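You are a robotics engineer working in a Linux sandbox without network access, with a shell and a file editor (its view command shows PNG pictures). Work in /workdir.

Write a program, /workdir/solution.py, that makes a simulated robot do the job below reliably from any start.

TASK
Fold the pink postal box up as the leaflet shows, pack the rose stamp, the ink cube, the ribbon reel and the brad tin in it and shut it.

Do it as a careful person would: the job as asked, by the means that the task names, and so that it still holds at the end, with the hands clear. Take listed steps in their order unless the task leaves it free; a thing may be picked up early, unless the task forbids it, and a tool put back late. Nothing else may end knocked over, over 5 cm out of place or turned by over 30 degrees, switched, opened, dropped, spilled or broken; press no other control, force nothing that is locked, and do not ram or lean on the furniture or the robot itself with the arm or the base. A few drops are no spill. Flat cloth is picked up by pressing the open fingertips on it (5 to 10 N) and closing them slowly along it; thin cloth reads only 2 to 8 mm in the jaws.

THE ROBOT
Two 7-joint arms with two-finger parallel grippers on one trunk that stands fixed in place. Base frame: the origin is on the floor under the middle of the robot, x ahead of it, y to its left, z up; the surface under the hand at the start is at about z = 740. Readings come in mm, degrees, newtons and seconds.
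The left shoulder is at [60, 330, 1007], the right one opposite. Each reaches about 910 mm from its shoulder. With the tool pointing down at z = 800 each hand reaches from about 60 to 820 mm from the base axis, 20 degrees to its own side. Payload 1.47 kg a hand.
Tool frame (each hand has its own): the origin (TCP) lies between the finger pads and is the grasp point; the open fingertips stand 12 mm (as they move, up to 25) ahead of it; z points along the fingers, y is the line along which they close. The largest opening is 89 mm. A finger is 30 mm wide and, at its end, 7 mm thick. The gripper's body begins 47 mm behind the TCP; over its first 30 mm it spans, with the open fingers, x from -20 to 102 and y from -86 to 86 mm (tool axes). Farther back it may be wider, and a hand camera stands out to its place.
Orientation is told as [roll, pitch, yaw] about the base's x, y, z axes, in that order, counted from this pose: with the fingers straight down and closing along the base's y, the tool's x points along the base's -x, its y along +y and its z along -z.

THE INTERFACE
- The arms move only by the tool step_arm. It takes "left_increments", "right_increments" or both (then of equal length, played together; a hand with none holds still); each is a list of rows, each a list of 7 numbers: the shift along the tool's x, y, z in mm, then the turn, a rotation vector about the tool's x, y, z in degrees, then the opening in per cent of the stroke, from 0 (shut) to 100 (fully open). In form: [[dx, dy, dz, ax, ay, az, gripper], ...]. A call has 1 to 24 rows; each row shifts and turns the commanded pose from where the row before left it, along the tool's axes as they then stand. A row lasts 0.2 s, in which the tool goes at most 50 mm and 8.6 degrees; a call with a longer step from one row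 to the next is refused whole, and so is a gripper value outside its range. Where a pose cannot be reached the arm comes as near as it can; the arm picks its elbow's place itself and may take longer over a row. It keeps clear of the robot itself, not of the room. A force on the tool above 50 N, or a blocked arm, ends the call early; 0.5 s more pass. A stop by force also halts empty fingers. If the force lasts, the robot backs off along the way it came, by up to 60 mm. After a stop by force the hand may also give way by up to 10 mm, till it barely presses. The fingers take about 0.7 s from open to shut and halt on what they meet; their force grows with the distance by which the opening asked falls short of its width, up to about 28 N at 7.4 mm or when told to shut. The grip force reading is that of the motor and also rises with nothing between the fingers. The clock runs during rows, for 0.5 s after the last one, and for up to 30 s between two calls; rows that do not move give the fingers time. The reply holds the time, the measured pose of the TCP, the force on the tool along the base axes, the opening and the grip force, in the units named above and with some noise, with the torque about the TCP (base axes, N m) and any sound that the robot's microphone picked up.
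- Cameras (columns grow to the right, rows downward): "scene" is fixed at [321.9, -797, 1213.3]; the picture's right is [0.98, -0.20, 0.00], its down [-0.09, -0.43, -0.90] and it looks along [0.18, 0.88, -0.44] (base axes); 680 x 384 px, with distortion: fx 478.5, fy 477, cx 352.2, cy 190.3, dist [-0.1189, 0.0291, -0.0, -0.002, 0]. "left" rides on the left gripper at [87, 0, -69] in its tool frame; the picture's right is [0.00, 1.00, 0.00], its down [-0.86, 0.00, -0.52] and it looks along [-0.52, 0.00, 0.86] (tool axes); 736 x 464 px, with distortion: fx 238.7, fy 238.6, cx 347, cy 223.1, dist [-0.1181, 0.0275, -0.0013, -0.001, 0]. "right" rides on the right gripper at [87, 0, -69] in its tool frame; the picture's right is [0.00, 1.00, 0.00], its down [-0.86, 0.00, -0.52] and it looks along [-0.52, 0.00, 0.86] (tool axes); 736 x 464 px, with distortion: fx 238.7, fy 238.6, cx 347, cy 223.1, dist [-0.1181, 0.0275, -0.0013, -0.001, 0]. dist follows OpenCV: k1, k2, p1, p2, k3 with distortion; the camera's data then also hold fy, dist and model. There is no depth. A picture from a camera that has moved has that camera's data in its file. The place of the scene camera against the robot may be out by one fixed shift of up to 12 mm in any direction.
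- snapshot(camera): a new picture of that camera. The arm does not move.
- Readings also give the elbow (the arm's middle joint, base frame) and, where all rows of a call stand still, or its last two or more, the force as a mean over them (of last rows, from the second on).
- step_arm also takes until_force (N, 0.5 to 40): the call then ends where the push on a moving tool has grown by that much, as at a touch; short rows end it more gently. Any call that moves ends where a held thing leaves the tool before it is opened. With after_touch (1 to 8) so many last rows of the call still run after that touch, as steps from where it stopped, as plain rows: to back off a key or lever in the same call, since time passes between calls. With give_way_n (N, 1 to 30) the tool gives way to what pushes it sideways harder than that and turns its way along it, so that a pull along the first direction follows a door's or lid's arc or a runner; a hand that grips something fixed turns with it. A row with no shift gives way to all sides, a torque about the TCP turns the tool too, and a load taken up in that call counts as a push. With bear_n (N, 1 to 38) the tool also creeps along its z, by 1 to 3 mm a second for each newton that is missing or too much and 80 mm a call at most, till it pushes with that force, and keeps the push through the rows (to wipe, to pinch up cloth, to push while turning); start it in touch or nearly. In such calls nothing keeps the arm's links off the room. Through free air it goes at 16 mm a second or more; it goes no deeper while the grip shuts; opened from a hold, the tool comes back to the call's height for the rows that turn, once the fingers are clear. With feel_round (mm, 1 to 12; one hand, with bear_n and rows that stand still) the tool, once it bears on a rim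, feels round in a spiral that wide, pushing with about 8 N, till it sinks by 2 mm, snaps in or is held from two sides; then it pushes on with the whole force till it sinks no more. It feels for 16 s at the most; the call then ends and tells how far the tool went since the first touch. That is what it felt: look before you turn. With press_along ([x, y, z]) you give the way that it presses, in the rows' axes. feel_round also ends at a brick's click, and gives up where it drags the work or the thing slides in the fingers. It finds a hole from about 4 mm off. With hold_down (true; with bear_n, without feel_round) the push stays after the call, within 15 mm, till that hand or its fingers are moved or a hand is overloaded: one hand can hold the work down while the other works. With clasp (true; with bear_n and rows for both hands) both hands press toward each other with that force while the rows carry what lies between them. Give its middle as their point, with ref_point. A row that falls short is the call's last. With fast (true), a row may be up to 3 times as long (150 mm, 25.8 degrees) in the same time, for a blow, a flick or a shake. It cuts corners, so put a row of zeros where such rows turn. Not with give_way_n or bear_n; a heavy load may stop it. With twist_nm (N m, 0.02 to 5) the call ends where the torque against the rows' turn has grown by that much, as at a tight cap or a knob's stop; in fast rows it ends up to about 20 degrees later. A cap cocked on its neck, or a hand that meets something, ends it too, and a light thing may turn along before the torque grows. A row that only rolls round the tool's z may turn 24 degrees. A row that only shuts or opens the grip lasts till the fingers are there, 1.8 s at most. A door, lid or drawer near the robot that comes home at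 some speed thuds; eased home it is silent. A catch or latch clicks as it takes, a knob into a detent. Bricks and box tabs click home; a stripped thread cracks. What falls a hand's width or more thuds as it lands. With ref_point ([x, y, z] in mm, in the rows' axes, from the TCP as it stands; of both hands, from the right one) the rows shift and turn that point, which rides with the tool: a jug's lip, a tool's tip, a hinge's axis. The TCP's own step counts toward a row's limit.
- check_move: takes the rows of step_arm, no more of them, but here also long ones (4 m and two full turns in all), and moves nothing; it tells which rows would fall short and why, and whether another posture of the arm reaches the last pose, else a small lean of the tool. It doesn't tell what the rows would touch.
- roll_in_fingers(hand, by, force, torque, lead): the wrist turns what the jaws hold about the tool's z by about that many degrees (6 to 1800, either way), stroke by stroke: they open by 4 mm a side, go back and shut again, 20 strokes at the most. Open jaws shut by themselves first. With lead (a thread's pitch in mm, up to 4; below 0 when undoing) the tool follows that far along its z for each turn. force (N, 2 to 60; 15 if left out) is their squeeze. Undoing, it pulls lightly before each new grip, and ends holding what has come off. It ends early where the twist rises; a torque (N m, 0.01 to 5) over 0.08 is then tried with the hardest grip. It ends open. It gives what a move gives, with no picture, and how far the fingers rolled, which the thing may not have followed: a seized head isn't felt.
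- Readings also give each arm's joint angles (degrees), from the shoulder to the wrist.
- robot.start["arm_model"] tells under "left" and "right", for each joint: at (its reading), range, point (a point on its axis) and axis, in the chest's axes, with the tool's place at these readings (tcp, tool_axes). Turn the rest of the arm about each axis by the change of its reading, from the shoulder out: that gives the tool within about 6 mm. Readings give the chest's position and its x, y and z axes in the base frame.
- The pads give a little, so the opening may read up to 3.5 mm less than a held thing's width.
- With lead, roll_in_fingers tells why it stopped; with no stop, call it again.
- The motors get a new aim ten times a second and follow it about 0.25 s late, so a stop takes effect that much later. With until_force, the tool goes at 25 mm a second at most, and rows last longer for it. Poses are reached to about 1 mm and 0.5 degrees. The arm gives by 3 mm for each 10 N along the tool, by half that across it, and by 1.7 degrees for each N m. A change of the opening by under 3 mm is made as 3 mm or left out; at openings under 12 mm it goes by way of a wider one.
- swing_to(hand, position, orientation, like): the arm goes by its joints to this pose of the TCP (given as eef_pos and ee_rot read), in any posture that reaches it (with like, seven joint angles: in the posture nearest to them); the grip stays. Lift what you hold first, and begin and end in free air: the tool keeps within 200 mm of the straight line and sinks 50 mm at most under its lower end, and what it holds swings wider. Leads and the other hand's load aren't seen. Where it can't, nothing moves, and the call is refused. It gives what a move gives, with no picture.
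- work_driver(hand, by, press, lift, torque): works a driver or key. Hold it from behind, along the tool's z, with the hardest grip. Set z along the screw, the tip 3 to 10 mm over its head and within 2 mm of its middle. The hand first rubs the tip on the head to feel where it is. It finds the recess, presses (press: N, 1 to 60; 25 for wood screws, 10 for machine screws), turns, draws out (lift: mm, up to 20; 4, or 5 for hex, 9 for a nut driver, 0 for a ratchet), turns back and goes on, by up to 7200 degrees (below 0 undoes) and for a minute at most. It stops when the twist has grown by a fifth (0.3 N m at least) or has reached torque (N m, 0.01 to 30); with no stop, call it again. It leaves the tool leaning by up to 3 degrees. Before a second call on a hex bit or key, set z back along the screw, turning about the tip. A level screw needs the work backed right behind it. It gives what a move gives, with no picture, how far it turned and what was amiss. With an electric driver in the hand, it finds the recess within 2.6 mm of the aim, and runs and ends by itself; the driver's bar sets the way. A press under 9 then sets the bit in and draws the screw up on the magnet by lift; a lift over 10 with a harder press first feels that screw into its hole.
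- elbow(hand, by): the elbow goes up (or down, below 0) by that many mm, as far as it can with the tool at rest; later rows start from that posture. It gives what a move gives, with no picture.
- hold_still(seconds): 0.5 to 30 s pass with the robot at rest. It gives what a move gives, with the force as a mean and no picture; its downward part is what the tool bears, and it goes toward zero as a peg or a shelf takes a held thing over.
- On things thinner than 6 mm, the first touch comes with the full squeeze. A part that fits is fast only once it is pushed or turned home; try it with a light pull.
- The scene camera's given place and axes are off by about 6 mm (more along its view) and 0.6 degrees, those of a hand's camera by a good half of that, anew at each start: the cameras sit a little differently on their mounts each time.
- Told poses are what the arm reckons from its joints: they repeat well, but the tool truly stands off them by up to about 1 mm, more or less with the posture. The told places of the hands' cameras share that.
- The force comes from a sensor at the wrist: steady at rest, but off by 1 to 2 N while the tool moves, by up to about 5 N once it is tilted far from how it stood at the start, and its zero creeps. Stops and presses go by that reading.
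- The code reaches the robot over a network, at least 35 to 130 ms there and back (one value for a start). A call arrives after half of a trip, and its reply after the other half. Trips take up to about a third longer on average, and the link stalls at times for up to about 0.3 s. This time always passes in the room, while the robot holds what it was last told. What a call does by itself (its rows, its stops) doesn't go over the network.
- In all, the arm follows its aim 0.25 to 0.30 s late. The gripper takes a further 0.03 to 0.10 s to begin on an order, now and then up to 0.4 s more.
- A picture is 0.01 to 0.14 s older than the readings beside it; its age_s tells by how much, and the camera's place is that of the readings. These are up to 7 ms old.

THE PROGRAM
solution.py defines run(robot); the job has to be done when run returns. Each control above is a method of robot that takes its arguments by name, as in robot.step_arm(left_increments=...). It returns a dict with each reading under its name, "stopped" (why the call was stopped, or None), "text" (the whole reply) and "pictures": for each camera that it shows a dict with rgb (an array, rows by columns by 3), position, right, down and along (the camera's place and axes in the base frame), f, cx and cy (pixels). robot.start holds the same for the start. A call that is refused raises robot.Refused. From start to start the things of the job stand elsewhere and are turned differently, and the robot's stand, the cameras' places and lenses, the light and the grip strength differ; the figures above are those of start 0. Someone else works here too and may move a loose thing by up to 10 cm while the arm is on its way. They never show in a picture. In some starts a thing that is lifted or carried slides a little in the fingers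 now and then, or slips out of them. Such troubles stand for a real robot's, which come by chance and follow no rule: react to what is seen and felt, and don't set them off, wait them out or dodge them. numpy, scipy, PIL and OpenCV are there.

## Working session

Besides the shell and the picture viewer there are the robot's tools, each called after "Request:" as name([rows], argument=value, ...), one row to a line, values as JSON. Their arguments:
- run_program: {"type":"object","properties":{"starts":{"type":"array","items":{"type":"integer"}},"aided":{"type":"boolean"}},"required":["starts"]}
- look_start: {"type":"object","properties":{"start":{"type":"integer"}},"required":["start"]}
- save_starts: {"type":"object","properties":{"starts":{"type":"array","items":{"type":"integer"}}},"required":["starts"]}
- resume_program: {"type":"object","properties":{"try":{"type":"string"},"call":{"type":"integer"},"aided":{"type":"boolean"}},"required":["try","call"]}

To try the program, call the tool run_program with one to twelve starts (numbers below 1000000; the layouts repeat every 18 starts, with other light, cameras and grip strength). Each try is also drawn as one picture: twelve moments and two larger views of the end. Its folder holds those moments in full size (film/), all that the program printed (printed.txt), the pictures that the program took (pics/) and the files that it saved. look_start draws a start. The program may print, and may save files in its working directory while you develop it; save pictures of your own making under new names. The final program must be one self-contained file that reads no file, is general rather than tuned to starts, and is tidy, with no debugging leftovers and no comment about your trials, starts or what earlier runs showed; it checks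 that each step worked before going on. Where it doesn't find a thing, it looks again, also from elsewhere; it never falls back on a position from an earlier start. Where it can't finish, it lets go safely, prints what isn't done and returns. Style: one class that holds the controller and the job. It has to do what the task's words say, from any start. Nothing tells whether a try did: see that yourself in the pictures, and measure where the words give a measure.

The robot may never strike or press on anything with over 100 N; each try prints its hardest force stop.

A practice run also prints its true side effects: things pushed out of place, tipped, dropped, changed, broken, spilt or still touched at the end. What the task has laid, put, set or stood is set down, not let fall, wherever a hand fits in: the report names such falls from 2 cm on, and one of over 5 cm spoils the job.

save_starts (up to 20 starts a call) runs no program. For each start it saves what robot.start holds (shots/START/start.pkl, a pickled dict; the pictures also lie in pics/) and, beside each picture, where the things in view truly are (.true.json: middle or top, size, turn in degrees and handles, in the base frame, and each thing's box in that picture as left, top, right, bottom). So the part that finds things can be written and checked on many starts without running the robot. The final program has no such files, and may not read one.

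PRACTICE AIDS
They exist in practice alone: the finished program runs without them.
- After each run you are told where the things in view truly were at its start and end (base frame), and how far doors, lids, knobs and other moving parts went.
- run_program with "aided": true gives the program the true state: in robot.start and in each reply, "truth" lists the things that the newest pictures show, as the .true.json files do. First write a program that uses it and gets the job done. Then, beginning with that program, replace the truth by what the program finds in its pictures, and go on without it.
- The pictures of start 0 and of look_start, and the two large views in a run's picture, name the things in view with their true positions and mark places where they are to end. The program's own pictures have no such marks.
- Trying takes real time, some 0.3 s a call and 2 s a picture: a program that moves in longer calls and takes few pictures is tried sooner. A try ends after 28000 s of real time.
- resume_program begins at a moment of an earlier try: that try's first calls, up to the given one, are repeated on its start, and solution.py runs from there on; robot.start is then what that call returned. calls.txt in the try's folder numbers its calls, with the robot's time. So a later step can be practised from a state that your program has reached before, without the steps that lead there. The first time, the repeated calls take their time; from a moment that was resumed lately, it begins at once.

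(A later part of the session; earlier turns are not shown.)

View /workdir/pics/t.png

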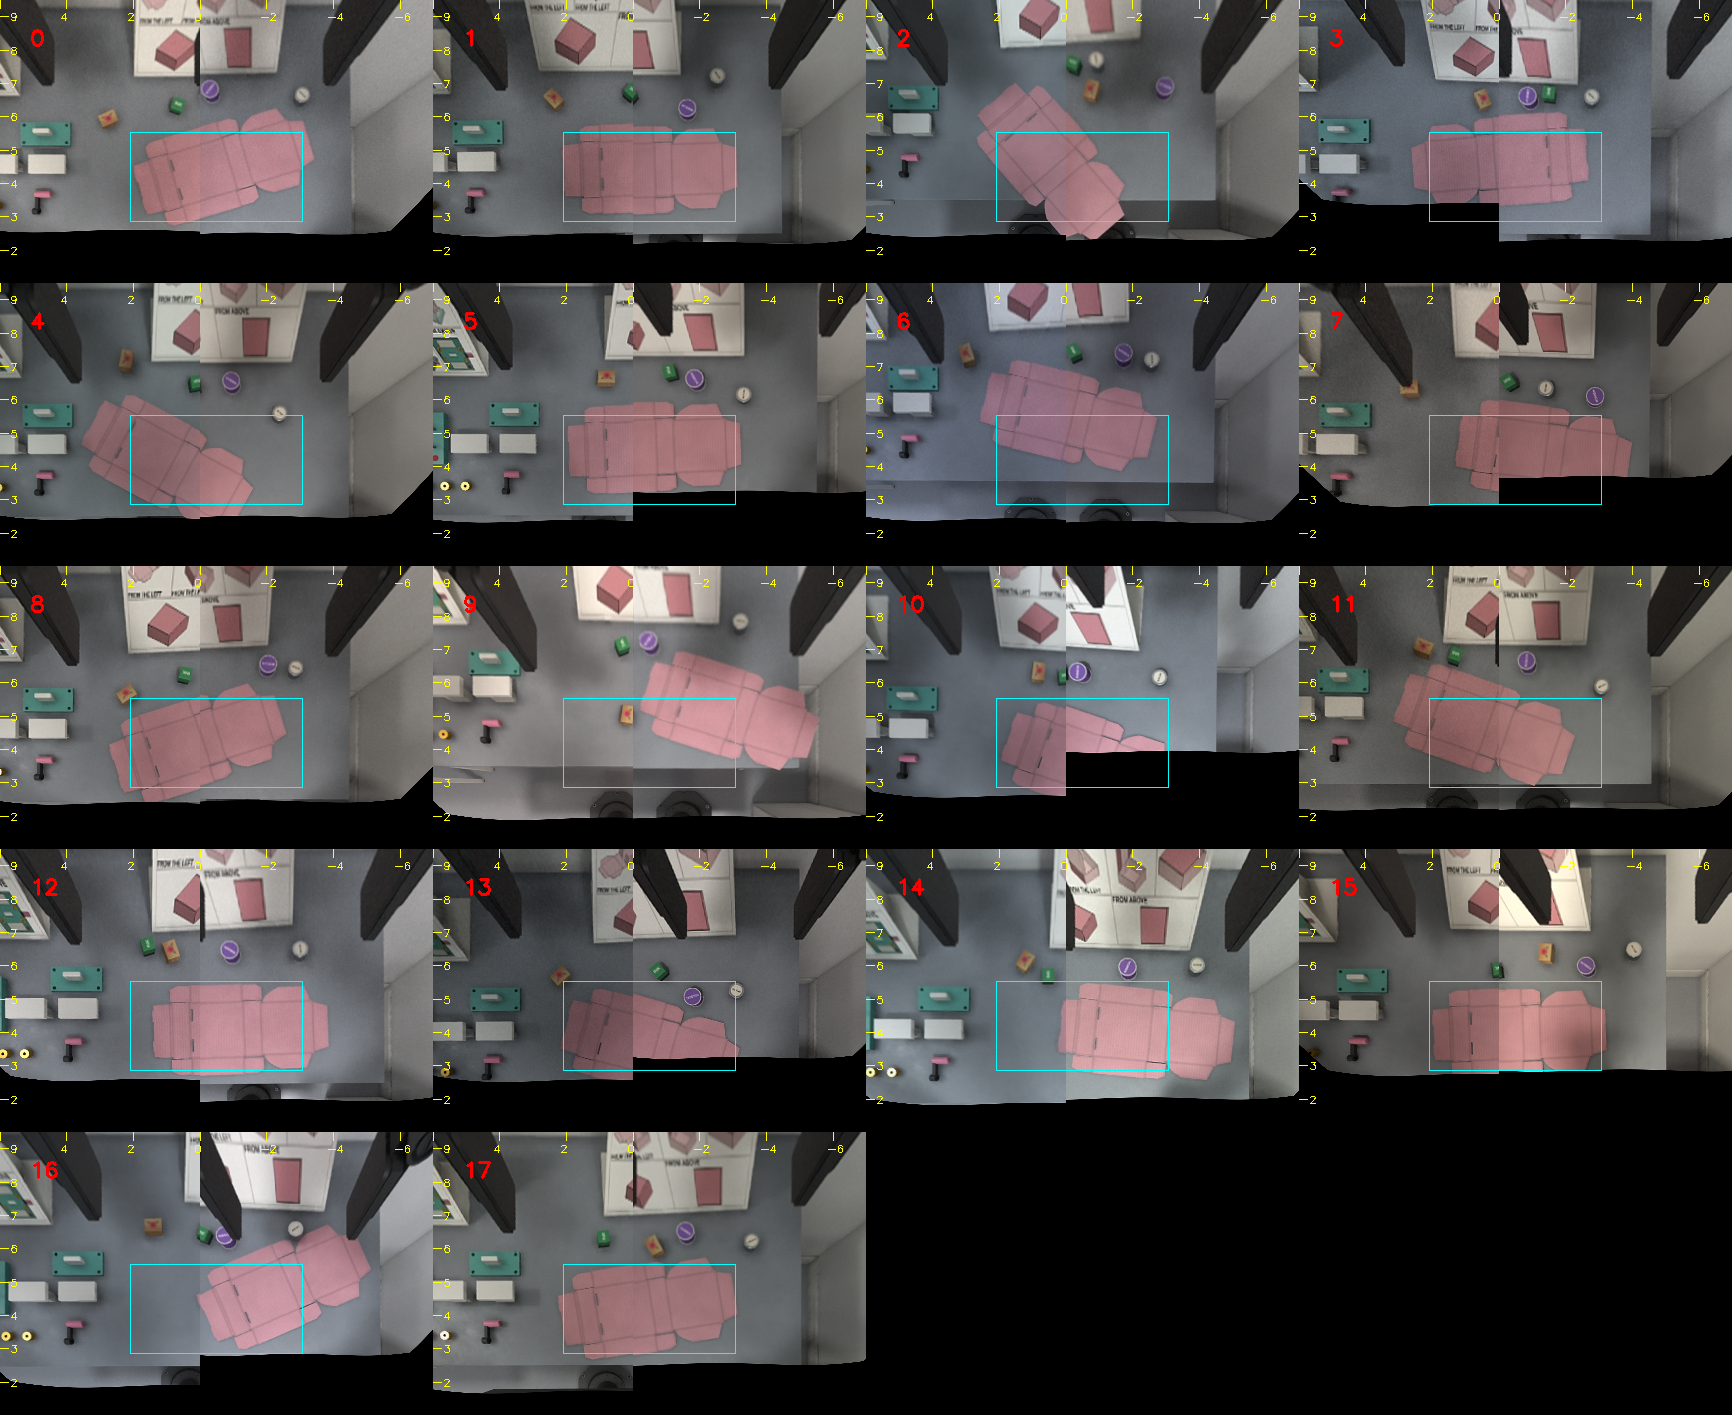

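```bash
cd /workdir; ls; ls dev runs | head -120
```

```text
dev
pics
runs
shots
solution.py
start0
dev:
arm.py
base.py
cam.py
e.py
e_ab.py
e_shut.py
fitk.py
mock.py
reach.py
rec.py
topw.py

runs:
002_start0
003_start0
004_start0
005_start0
006_start0
007_start0
008_start0
009_start0
010_start0
011_start0
012_start0
013_start0
014_start0
015_start0
016_start0
017_start0
018_start0
018_start2
018_start3
018_start9
019_start0
020_start0
021_start0
021_start17
021_start5
022_start0
022_start5
023_start0
023_start5
024_start0
024_start17
024_start5
025_start0
025_start17
025_start5
026_start0
026_start5
027_start0
028_start0
029_start0
029_start17
029_start5
030_start0
031_start0
032_start0
033_start0
034_start0
035_start17
036_start17
037_start17
038_start17
039_start17
040_start17
041_start17
042_start0
042_start17
042_start5
043_start0
043_start5
044_start17
045_start17
046_start17
047_start17
048_start17
049_start17
050_start17
051_start17
052_start17
053_start17
054_start17
055_start17
056_start17
057_start17
058_start17
059_start17
```

```bash
cd /workdir; cat dev/base.py
```

```text
import numpy as np, cv2
from scipy.spatial.transform import Rotation as Rot
np.set_printoptions(suppress=True, precision=1, linewidth=200)
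R0 = np.diag([-1.0, 1.0, -1.0])
V = lambda *a: np.array(a, float)
def rot_of(rpy):
    return Rot.from_euler('xyz', rpy, degrees=True).as_matrix() @ R0
def rpy_of(R):
    return Rot.from_matrix(R @ R0.T).as_euler('xyz', degrees=True)
def rv(axis, deg):
    return Rot.from_rotvec(np.array(axis, float) * np.radians(deg)).as_matrix()
def tipz(g):
    return float(np.interp(g, [0, 25, 50, 75, 100], [24.5, 25.3, 23.8, 19.6, 12.2]))
def cs(a):
    return np.cos(np.radians(a)), np.sin(np.radians(a))
ARM = {'left': {'axis': [[0.0, 0.0, -1.0], [0.9191, 0.3941, 0.0], [0.1286, -0.2998, -0.9453], [0.424, 0.8783, -0.2209], [-0.8705, 0.4625, 0.1681], [0.4691, 0.8831, -0.0002], [0.0004, 0.0, 1.0]], 'point': [[60.0, 330.0, 0.0], [60.0, 330.0, 0.0], [22.3, 417.8, 277.0], [69.4, 398.3, 289.6], [386.9, 249.3, 306.5], [386.9, 249.3, 306.5], [454.0, 213.6, 209.4]], 'at': [66.79, -19.04, -42.62, 114.17, -12.94, 80.34, -151.99]}, 'right': {'axis': [[0.0, 0.0, 1.0], [-0.9932, 0.1162, 0.0], [-0.0366, -0.3127, 0.9492], [-0.5571, 0.7949, 0.2404], [0.7657, 0.6037, -0.2219], [-0.6191, 0.7853, 0.0003], [-0.0003, 0.0002, -1.0]], 'point': [[60.0, -330.0, 0.0], [60.0, -330.0, 0.0], [49.3, -421.6, 278.1], [92.8, -394.3, 288.8], [380.0, -192.2, 286.0], [380.0, -192.2, 286.0], [439.7, -145.2, 189.0]], 'at': [83.33, -18.35, -49.79, 115.3, -14.25, 77.19, -141.75]}}
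class Stop(Exception): pass
class Base:
    """box frame: x away from robot side, y toward front wall, z above table"""
    def __init__(s, robot):
        s.r = robot; s.last = robot.start
        s.g = {h: round(min(100, s.last[h + '_grip_width'] / .887)) for h in ('left', 'right')}
        s.cmd = {h: s.pose(h) for h in s.g}
        s.T = {}; s.mute = []; s.rec = []; s.m = None
        s.locate()
    def pose(s, h):
        return np.array(s.last[h + '_eef_pos'], float), rot_of(s.last[h + '_ee_rot'])
    def truth(s, cam=None):
        r = s.r.snapshot(camera=cam) if cam else s.last
        for t in r.get('truth', []): s.T[t['name'].replace('pink postal box ', '')] = t
        return r
    def angles(s, cam=None):
        seen = {}
        for c in (['left', 'right', 'scene'] if cam == 'all' else [cam]):
            seen.update({t['name']: t for t in s.truth(c)['truth']})
        b = s.T['pink postal box']
        return ' '.join(f"{''.join(w[0] for w in t['name'].split()[3:]).replace('l','lid',t['name'].endswith('lid'))}={t['now']:.0f}" for _, t in sorted(seen.items()) if 'now' in t and 'postal' in t['name'] and abs(t['now']) > .6 and not any(w in t['name'] for w in s.mute)) + f" box {b['centre'][0]:.0f},{b['centre'][1]:.0f},{b['centre'][2]:.0f} {b['yaw']:.0f} t{b['tilt']}"
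    def locate(s, cam=None):
        s.truth(cam)
        if 'pink postal box' not in s.T: s.truth('scene')
        t = s.T['pink postal box']; s.frame(t['centre'], t['yaw'])
    def frame(s, c, yaw):
        if s.m is None:
            s.m = 1 if np.cos(np.radians(yaw)) < 0 else -1
            s.F, s.K = ('left', 'right')[::s.m]; s.M = np.diag([1.0, s.m, 1.0])
        s.o = np.array([c[0], c[1], 740.0]); s.B = rv([0, 0, 1], yaw - 180 * (s.m > 0)) @ s.M
    def tool(s, yaw=0, lean=(0, 0)):
        """lean: degrees that the wrist leans toward box +x, +y"""
        a = np.hypot(*lean)
        L = rv([-lean[1] / a, lean[0] / a, 0], a) if a else np.eye(3)
        return L @ rv([0, 0, 1], yaw) @ R0
    def W(s, h, p, R, g=None, ref=(0, 0, 0)):
        """world waypoint with the tip point (plus ref in tool axes) at box point p"""
        g = s.g[h] if g is None else g
        return (s.o + s.B @ (np.array(p, float) - R @ (np.array(ref) + [0, 0, tipz(g)])), s.B @ R @ s.M, g)
    def tip(s, h, ref=(0, 0, 0), cmd=False):
        p, R = s.cmd[h] if cmd else s.pose(h)
        return s.B.T @ (p + R @ s.M @ (np.array(ref) + [0, 0, tipz(s.g[h] if cmd else s.last[h + '_grip_width'] / .887)]) - s.o)
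    def force(s, h):
        return s.B.T @ np.array(s.last[h + '_wrist_force'])
    def dense(s, h, wps, step=45, turn=8):
        out = []; p0, Ra = s.cmd[h]; g0 = s.g[h]
        for p, R, g in wps:
            r = Rot.from_matrix(Ra.T @ R).as_rotvec()
            n = int(max(1, np.ceil(np.linalg.norm(p - p0) / step), np.ceil(np.degrees(np.linalg.norm(r)) / turn)))
            out += [(p0 + (p - p0) * i / n, Ra @ Rot.from_rotvec(r * i / n).as_matrix(), g) for i in range(1, n + 1)]
            p0, Ra = p, R
        return out
    def play(s, paths, step=45, turn=8, **kw):
        paths = {h: s.dense(h, w, step, turn) for h, w in paths.items()}
        n = max(map(len, paths.values()))
        paths = {h: w + [w[-1]] * (n - len(w)) for h, w in paths.items()}
        for i in range(0, n, 24):
            args = {}
            for h, w in paths.items():
                rows = []; p0, Ra = s.cmd[h]
                for p, R, g in w[i:i + 24]:
                    rows.append([float(v) for v in (*(Ra.T @ (p - p0)), *Rot.from_matrix(Ra.T @ R).as_rotvec(degrees=True), g)])
                    p0, Ra = p, R
                s.cmd[h] = (p0, Ra); s.g[h] = g
                args[h + '_increments'] = rows
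            s.last = s.r.step_arm(**args, **kw)
            if not s.last['stopped'] and 'bear_n' not in kw:
                for h in paths: s.rec.append((h, s.cmd[h], s.pose(h), s.last[h + '_wrist_force'], s.last[h + '_moment'], s.last[h + '_joint angles']))
            if s.last['stopped'] or 'bear_n' in kw:
                for h in (s.g if s.last['stopped'] else paths): s.cmd[h] = s.pose(h)
            if s.last['stopped']:
                if 'as much as was asked' not in s.last['stopped']: print('STOP', s.last['stopped']); raise Stop
                break
        for h in paths:
            e = np.linalg.norm(s.cmd[h][0] - s.pose(h)[0])
            if e > 32: print('SHORT', h, round(e), s.last['text'].split('chest axes')[-1][60:300].replace('\n', ' '))
        return s.last['stopped']
    def go(s, h, p, R, g=None, ref=(0, 0, 0), **kw):
        return s.play({h: [s.W(h, p, R, g, ref)]}, **kw)
    def path(s, h, ps, R, g=None, ref=(0, 0, 0), **kw):
        return s.play({h: [s.W(h, p, R, g, ref) for p in ps]}, **kw)
    def rel(s, h, d, g=None, **kw):
        p, R = s.cmd[h]
        return s.play({h: [(p + s.B @ np.array(d, float), R, s.g[h] if g is None else g)]}, **kw)
    def still(s, h, n=3, g=None, **kw):
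        return s.play({h: [(*s.cmd[h], s.g[h] if g is None else g)] * n}, **kw)
    def wait(s, t):
        s.last = s.r.hold_still(seconds=t)
    def sync(s, h):
        s.still(h, 2); s.cmd[h] = s.pose(h)
    def bear(s, h, n, along=(0, 0, -1)):
        s.still(h, 6, bear_n=n, hold_down=True, press_along=[float(v) for v in s.cmd[h][1].T @ s.B @ np.array(along, float)])
    def log(s, tag, h, ref=(0, 0, 0), cam=None):
        o = 'left' if h == 'right' else 'right'
        print(f"{tag} t{s.last['t']:.0f} {h[0]} tip{s.tip(h, ref)} F{s.force(h)} w{s.last[h + '_grip_width']} oF{s.force(o)} | {s.angles(cam)}")

    # ---- primitives
    def other(s, h): return 'left' if h == 'right' else 'right'
    def give(s, h, f):
        """world deflection of the tip under box-frame force f on the tool"""
        m = s.r.start['arm_model'][h] if 'arm_model' in s.r.start else ARM[h]
        R, t, J = np.eye(3), V(*s.last['chest position']), []
        p, Rt = s.pose(h); tip = p + Rt[:, 2] * 24
        for a, p, q0, q in zip(m['axis'], m['point'], m['at'], s.last[h + '_joint angles']):
            a, p = R @ a, R @ p + t
            D = rv(a, q - q0); R, t = D @ R, D @ (t - p) + p
            J.append(np.cross(a, tip - p))
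        J = np.array(J); k = V(1700, 1100, 760, 850, 420, 600, 600) * 1000
        return (J.T / k @ J + .14 * np.eye(3)) @ s.B @ f
    def loaded(s, h, w, f):
        return (w[0] - s.give(h, f), w[1], w[2])
    def bearing(s, h, f):
        return s.loaded(h, (*s.cmd[h], s.g[h]), V(*f) - s.force(h))
    def hold(s, h, xy, side, lean=40, high=70):
        R = s.tool(0, (0, lean * side))
        s.path(h, [[*xy, high], [*xy, 12]], R, 0)
        s.rel(h, [0, 0, -16], step=4, until_force=3)
        s.play({h: [s.bearing(h, (0, 0, 26))]}, step=5)
        for _ in range(2): s.play({h: [s.bearing(h, (0, 0, 30))]})
        s.log('hold', h)
    def release(s, h, up=70):
        p, R = s.pose(h)
        s.play({h: [(p + V(0, 0, 3), s.cmd[h][1], 0), (p + V(0, 0, up), s.cmd[h][1], 0)]})
    pad = False
    def panel(s, h, hinge, out, R):
        """returns tip(t, z): waypoint with the finger's face t mm outward of the hinge, its lowest corner at z"""
        out = V(*out, 0); ref = np.round(R.T @ -out) * V(15, -44.35 if s.pad else 7, 0)
        ref = ref - (ref == 0) * np.sign(R[2].round(2)) * V(15, 7, 0)
        side = R @ ref - (R @ ref @ out) * out; side[2] = 0
        return (lambda t, z: s.W(h, V(*hinge, z) + out * t + side, R, 100 * s.pad, ref)), out, ref
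    def lift(s, h, hinge, out, r, R, N=13, top=34, high=80, M=190):
        at, out, ref = s.panel(h, hinge, out, R); o = s.other(h); Z = V(0, 0, 1)
        where = lambda: ((s.tip(h, ref) - V(*hinge, 0)) @ out, s.tip(h, ref)[2])
        s.play({h: [at(r + 5, high), at(r + 5, 8), at(r + 5, 3.5), at(r + 5, 3.5)]}); f0 = s.force(h)
        bias = where()[1] - 3.5
        for z in (.3, -.9, -2.1, -3.3):
            s.play({h: [at(r + 5, z - bias)] * 2}, step=3)
            if (s.force(h) - f0)[2] > 1.5: break
        ft = (s.force(h) - f0)[2]; z = where()[1] + .35 + .03 * ft
        s.play({h: [at(r + 5, z - bias), at(r + 3, z - bias)]})
        for t in (r, r - 2, r - 4, r - 6):
            bias += .7 * (where()[1] - z)
            s.play({h: [at(t + 1, z - bias), at(t - 1, z - bias)]})
            if (s.force(h) - f0) @ out > 1.5: break
        t = t0 = where()[0]; z1 = where()[1]; z -= bias
        def low(w, f):
            d = -s.give(h, f); d[2] *= .6 if d[2] > 0 else .9
            return (w[0] + d, *w[1:])
        s.play({h: [low(at(t - x, z), out * N * x) for x in (.6, 1)], o: [s.bearing(o, -out * N * x + Z * 30) for x in (.3, .45)]})
        f = s.force(h) - f0; t, zz = where()
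        t -= .25 * (N - f @ out)
        def arc(a):
            c, n = cs(a); T = M * min(1, a / 18) / r
            return s.loaded(h, at(t - r + r * c, z + r * n), (out * c + Z * n) * N + (out * n - Z * c) * T)
        s.play({h: [arc(a) for a in np.linspace(0, top, int(top / 6.5) + 1)[1:]]})
        s.brief(f' lift z{z + bias:.1f} b{bias:.1f} ft{ft:.0f} t{t0:.1f} {t:.1f} dz{z1 - z - bias:.1f},{zz - z - bias:.1f} pre{f @ out:.1f},{f[2]:.1f}', h, out, ref, hinge)
        s.play({h: [at(t + 9, r * cs(top)[1] - 4), at(t + 9, 7)], o: [s.bearing(o, Z * 30)]})
        return t0 - r, z + .3
    def brief(s, tag, h, out, ref, hinge):
        p = s.tip(h, ref) - V(*hinge, 0); f = s.force(h)
        print(f"{tag} t{s.last['t']:.0f} p{p @ out:.1f},{p[2]:.1f} F{f @ out:.1f},{f[2]:.1f} | {s.angles()}")
    def sweep(s, h, hinge, out, r, R, amax, hold, dt, z0, deep=9, r2=None):
        at, out, ref = s.panel(h, hinge, out, R); r2 = r2 or r - 13
        def P(a, push=True):
            c, n = cs(a); f = out * np.interp(a, [10, 30, 50, 90], [9, 9, 5, 4]) * push
            if a <= 90: return s.loaded(h, at(dt + r * c + 1.5 * n - np.interp(a, [30, 60], [2, 0]), max(z0, r * n - deep)), f)
            q = np.interp(a, [90, 110], [r - deep, r2]); f = (out * n - V(0, 0, c)) * np.interp(a, [90, 160], [5, 9]) * push
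            return s.loaded(h, at(dt + q * c + 1.5 * n, 1.5 + q * n - 1.5 * c), f)
        s.brief(' rest', h, out, ref, hinge)
        s.play({h: [at(dt + r + 5, z0 + .5), at(dt + r, z0 + .5)] + [P(a) for a in [12, 19, 26, 34, 42, 52]]}); s.brief(' half', h, out, ref, hinge)
        if s.force(h) @ out < 1.5:
            s.play({h: [at(r * .6, r + 10), at(r + 8, r + 10)]}); return False
        s.play({h: [P(a) for a in [64, 77, 90, *np.linspace(90, amax, int((amax - 90) / 12) + 2)[1:]]]})
        s.wait(hold); s.brief(' held', h, out, ref, hinge)
        s.play({h: [P(a, False) for a in [*np.linspace(amax, 105, 4)[1:], 98, 92, 86, 80, 70]] + [at(r * cs(70)[0] + 6, 75)]})
        return True
    def fold(s, h, hinge, out, r, R, amax, hold, M=190, r2=None, N=13):
        for k in range(3):
            s.locate(); dt, z = s.lift(h, hinge, out, r, R, M=M, N=N); s.locate(); dt = 0
            if s.sweep(h, hinge, out, r, R, amax, hold, dt, z, r2=r2): print('DONE', k, s.angles()); return
        raise Stop
    def ear(s, h, sx, sy, emax, hold, R, repush=False):
        H = V(85 * sx, 78.3 * sy)
        def P(e, z=19):
            c, n = cs(e); d = V(-sx * n, sy * c); nn = V(sx * c, sy * n)
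            return [*(H + d * 36 + nn * (1.5 + 15 * abs(c) + 12 * abs(n))), z]
        s.path(h, [P(-35, 80), P(-35, 27)] + [P(e, np.interp(e, [0, 60], [27, 19])) for e in np.linspace(0, emax, 11)], R, 0)
        s.wait(hold); s.log(' held', h)
        ps = [P(e) for e in np.linspace(emax, 65, 5)[1:]]
        if repush: ps += [[sx * 120, sy * 118, 32], [sx * 122, sy * 60, 38]] + [[sx * x, sy * 60, 38] for x in (106, 99, 95, 95, 99, 103, 112)]
        s.path(h, ps + [[*ps[-1][:2], 80]], R, 0)
    def news(s):
        return ' '.join(f'{k}={s.last[k]}' for k in s.last if k not in s.r.start and 'mean' not in k and 'allow' not in k)
    def front(s, h, x=-30):
        R = s.tool(0); at, out, ref = s.panel(h, (x, 0), (0, 1), R); o = s.other(h); Z = V(0, 0, 1)
        s.play({h: [at(y, z) for y, z in [(192, 6), (183, 8), (176, 13), (167, 17), (154, 18), (143, 20)]]}); s.log(' curl', h, ref)
        def arc(a):
            c, n = cs(a); r = np.interp(a, [18, 41, 70], [63, 65, 68])
            return s.loaded(h, at(81.5 + r * c, 1.5 + r * n), (out * n - Z * c) * 3.5)
        s.play({h: [arc(a) for a in (25, 33, 42, 55, 68, 81)]}); s.log(' up', h, ref)
        R = s.tool(0, (-15, 0))
        def grip(y_in, z, gap):
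            return s.W(h, [x, y_in + gap / 2, z + 4], R, gap / .887)
        def skin(phi, q):
            c, n = cs(phi)
            return 80 - q * n + 1.5 * c, 59 + q * c + 1.5 * n
        y, z = skin(75, 38)
        s.play({h: [grip(77, 72, 0), grip(62, 72, 0), grip(y + 7, z, 0)]}); s.log(' over', h, ref)
        s.play({h: [grip(y + 7, z, g) for g in (9, 18, 27, 36, 45)]}); s.log(' open', h)
        for phi, q, yo in [(95, 33, 95), (115, 33, 92), (135, 34, 86), (155, 35, 84)]:
            y, z = skin(phi, q); s.play({h: [grip(y, z, yo - y)]}, step=6); s.log(f' roll {phi}', h)
            if s.force(h)[2] > 22: return
        s.play({h: [grip(67, 24, 16)]}, step=3); s.log(' near', h)
        s.rel(o, [0, 0, 50]); s.sync(o)
        Rk = s.tool(-90, (0, -20))
        s.path(o, [[50, -10, 90]], s.tool(-45, (0, -30)), 0); s.path(o, [[58, 40, 85], [58, 78, 70], [58, 78, 62]], Rk, 0); s.log(' k', o)
        for z, f, gap in [(58, 8, 15), (56, 16, 13), (55, 22, 11), (54, 26, 9), (54, 30, 0), (54, 36, 0)]:
            s.play({o: [s.loaded(o, s.W(o, [58, 78, z], Rk, 0), Z * f)] * 2, h: [grip(83 - max(gap, 10) + (max(gap, 10) - gap) / 2, z - 35, gap)] * 2}); s.log(f' press {f}', o); print(s.last[h + '_grip_width'], s.news())
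        s.truth(h); s.truth(o)
        s.rel(o, [0, -20, 60]); s.log(' k off', h)
        s.still(h, 2, g=35); s.rel(h, [0, 0, 80])
def run(robot):
    import pickle
    b = Base(robot)
    try: job(b, robot, b.F, b.K)
    except Stop: b.log('stopped', b.F); b.log('stopped', b.K)
    finally: pickle.dump(b.rec, open('rec.pkl', 'wb'))
def lidf(beta, lam):
    c, n = cs(beta); H = V(0, -81.5 - 51.1 * c, 1.5 + 51.1 * n); c, n = cs(beta + lam)
    return H, V(0, -c, n), V(0, n, c)
def axes(x, z): return np.stack([x, np.cross(z, x), z], 1)
def corner(R, d): return np.sign((R.T @ d).round(3)) * V(15, 7, 0)
X, Y, Z = np.eye(3)
def vee(b, K, beta, lam, xo, s=120, psi=None, alpha=17):
    H, e, n = lidf(beta, lam); th = 180 - beta - lam; m = th - (min(50, th) if psi is None else psi)
    ca, sa = cs(alpha); cm, sm = cs(m); u = X * ca + n * sa; z0 = n * ca - X * sa
    R = axes(e * cm + z0 * sm, z0 * cm - e * sm)
    p = H + e * s - n * 1.5 + X * (xo - 88.7 * ca) - R[:, 0] * 15 * np.clip(m / 5, -1, 1) + e * 15 * np.clip(m / 5, -1, 1) * cm
    return b.W(K, p + 44.35 * u, R, 100)
```

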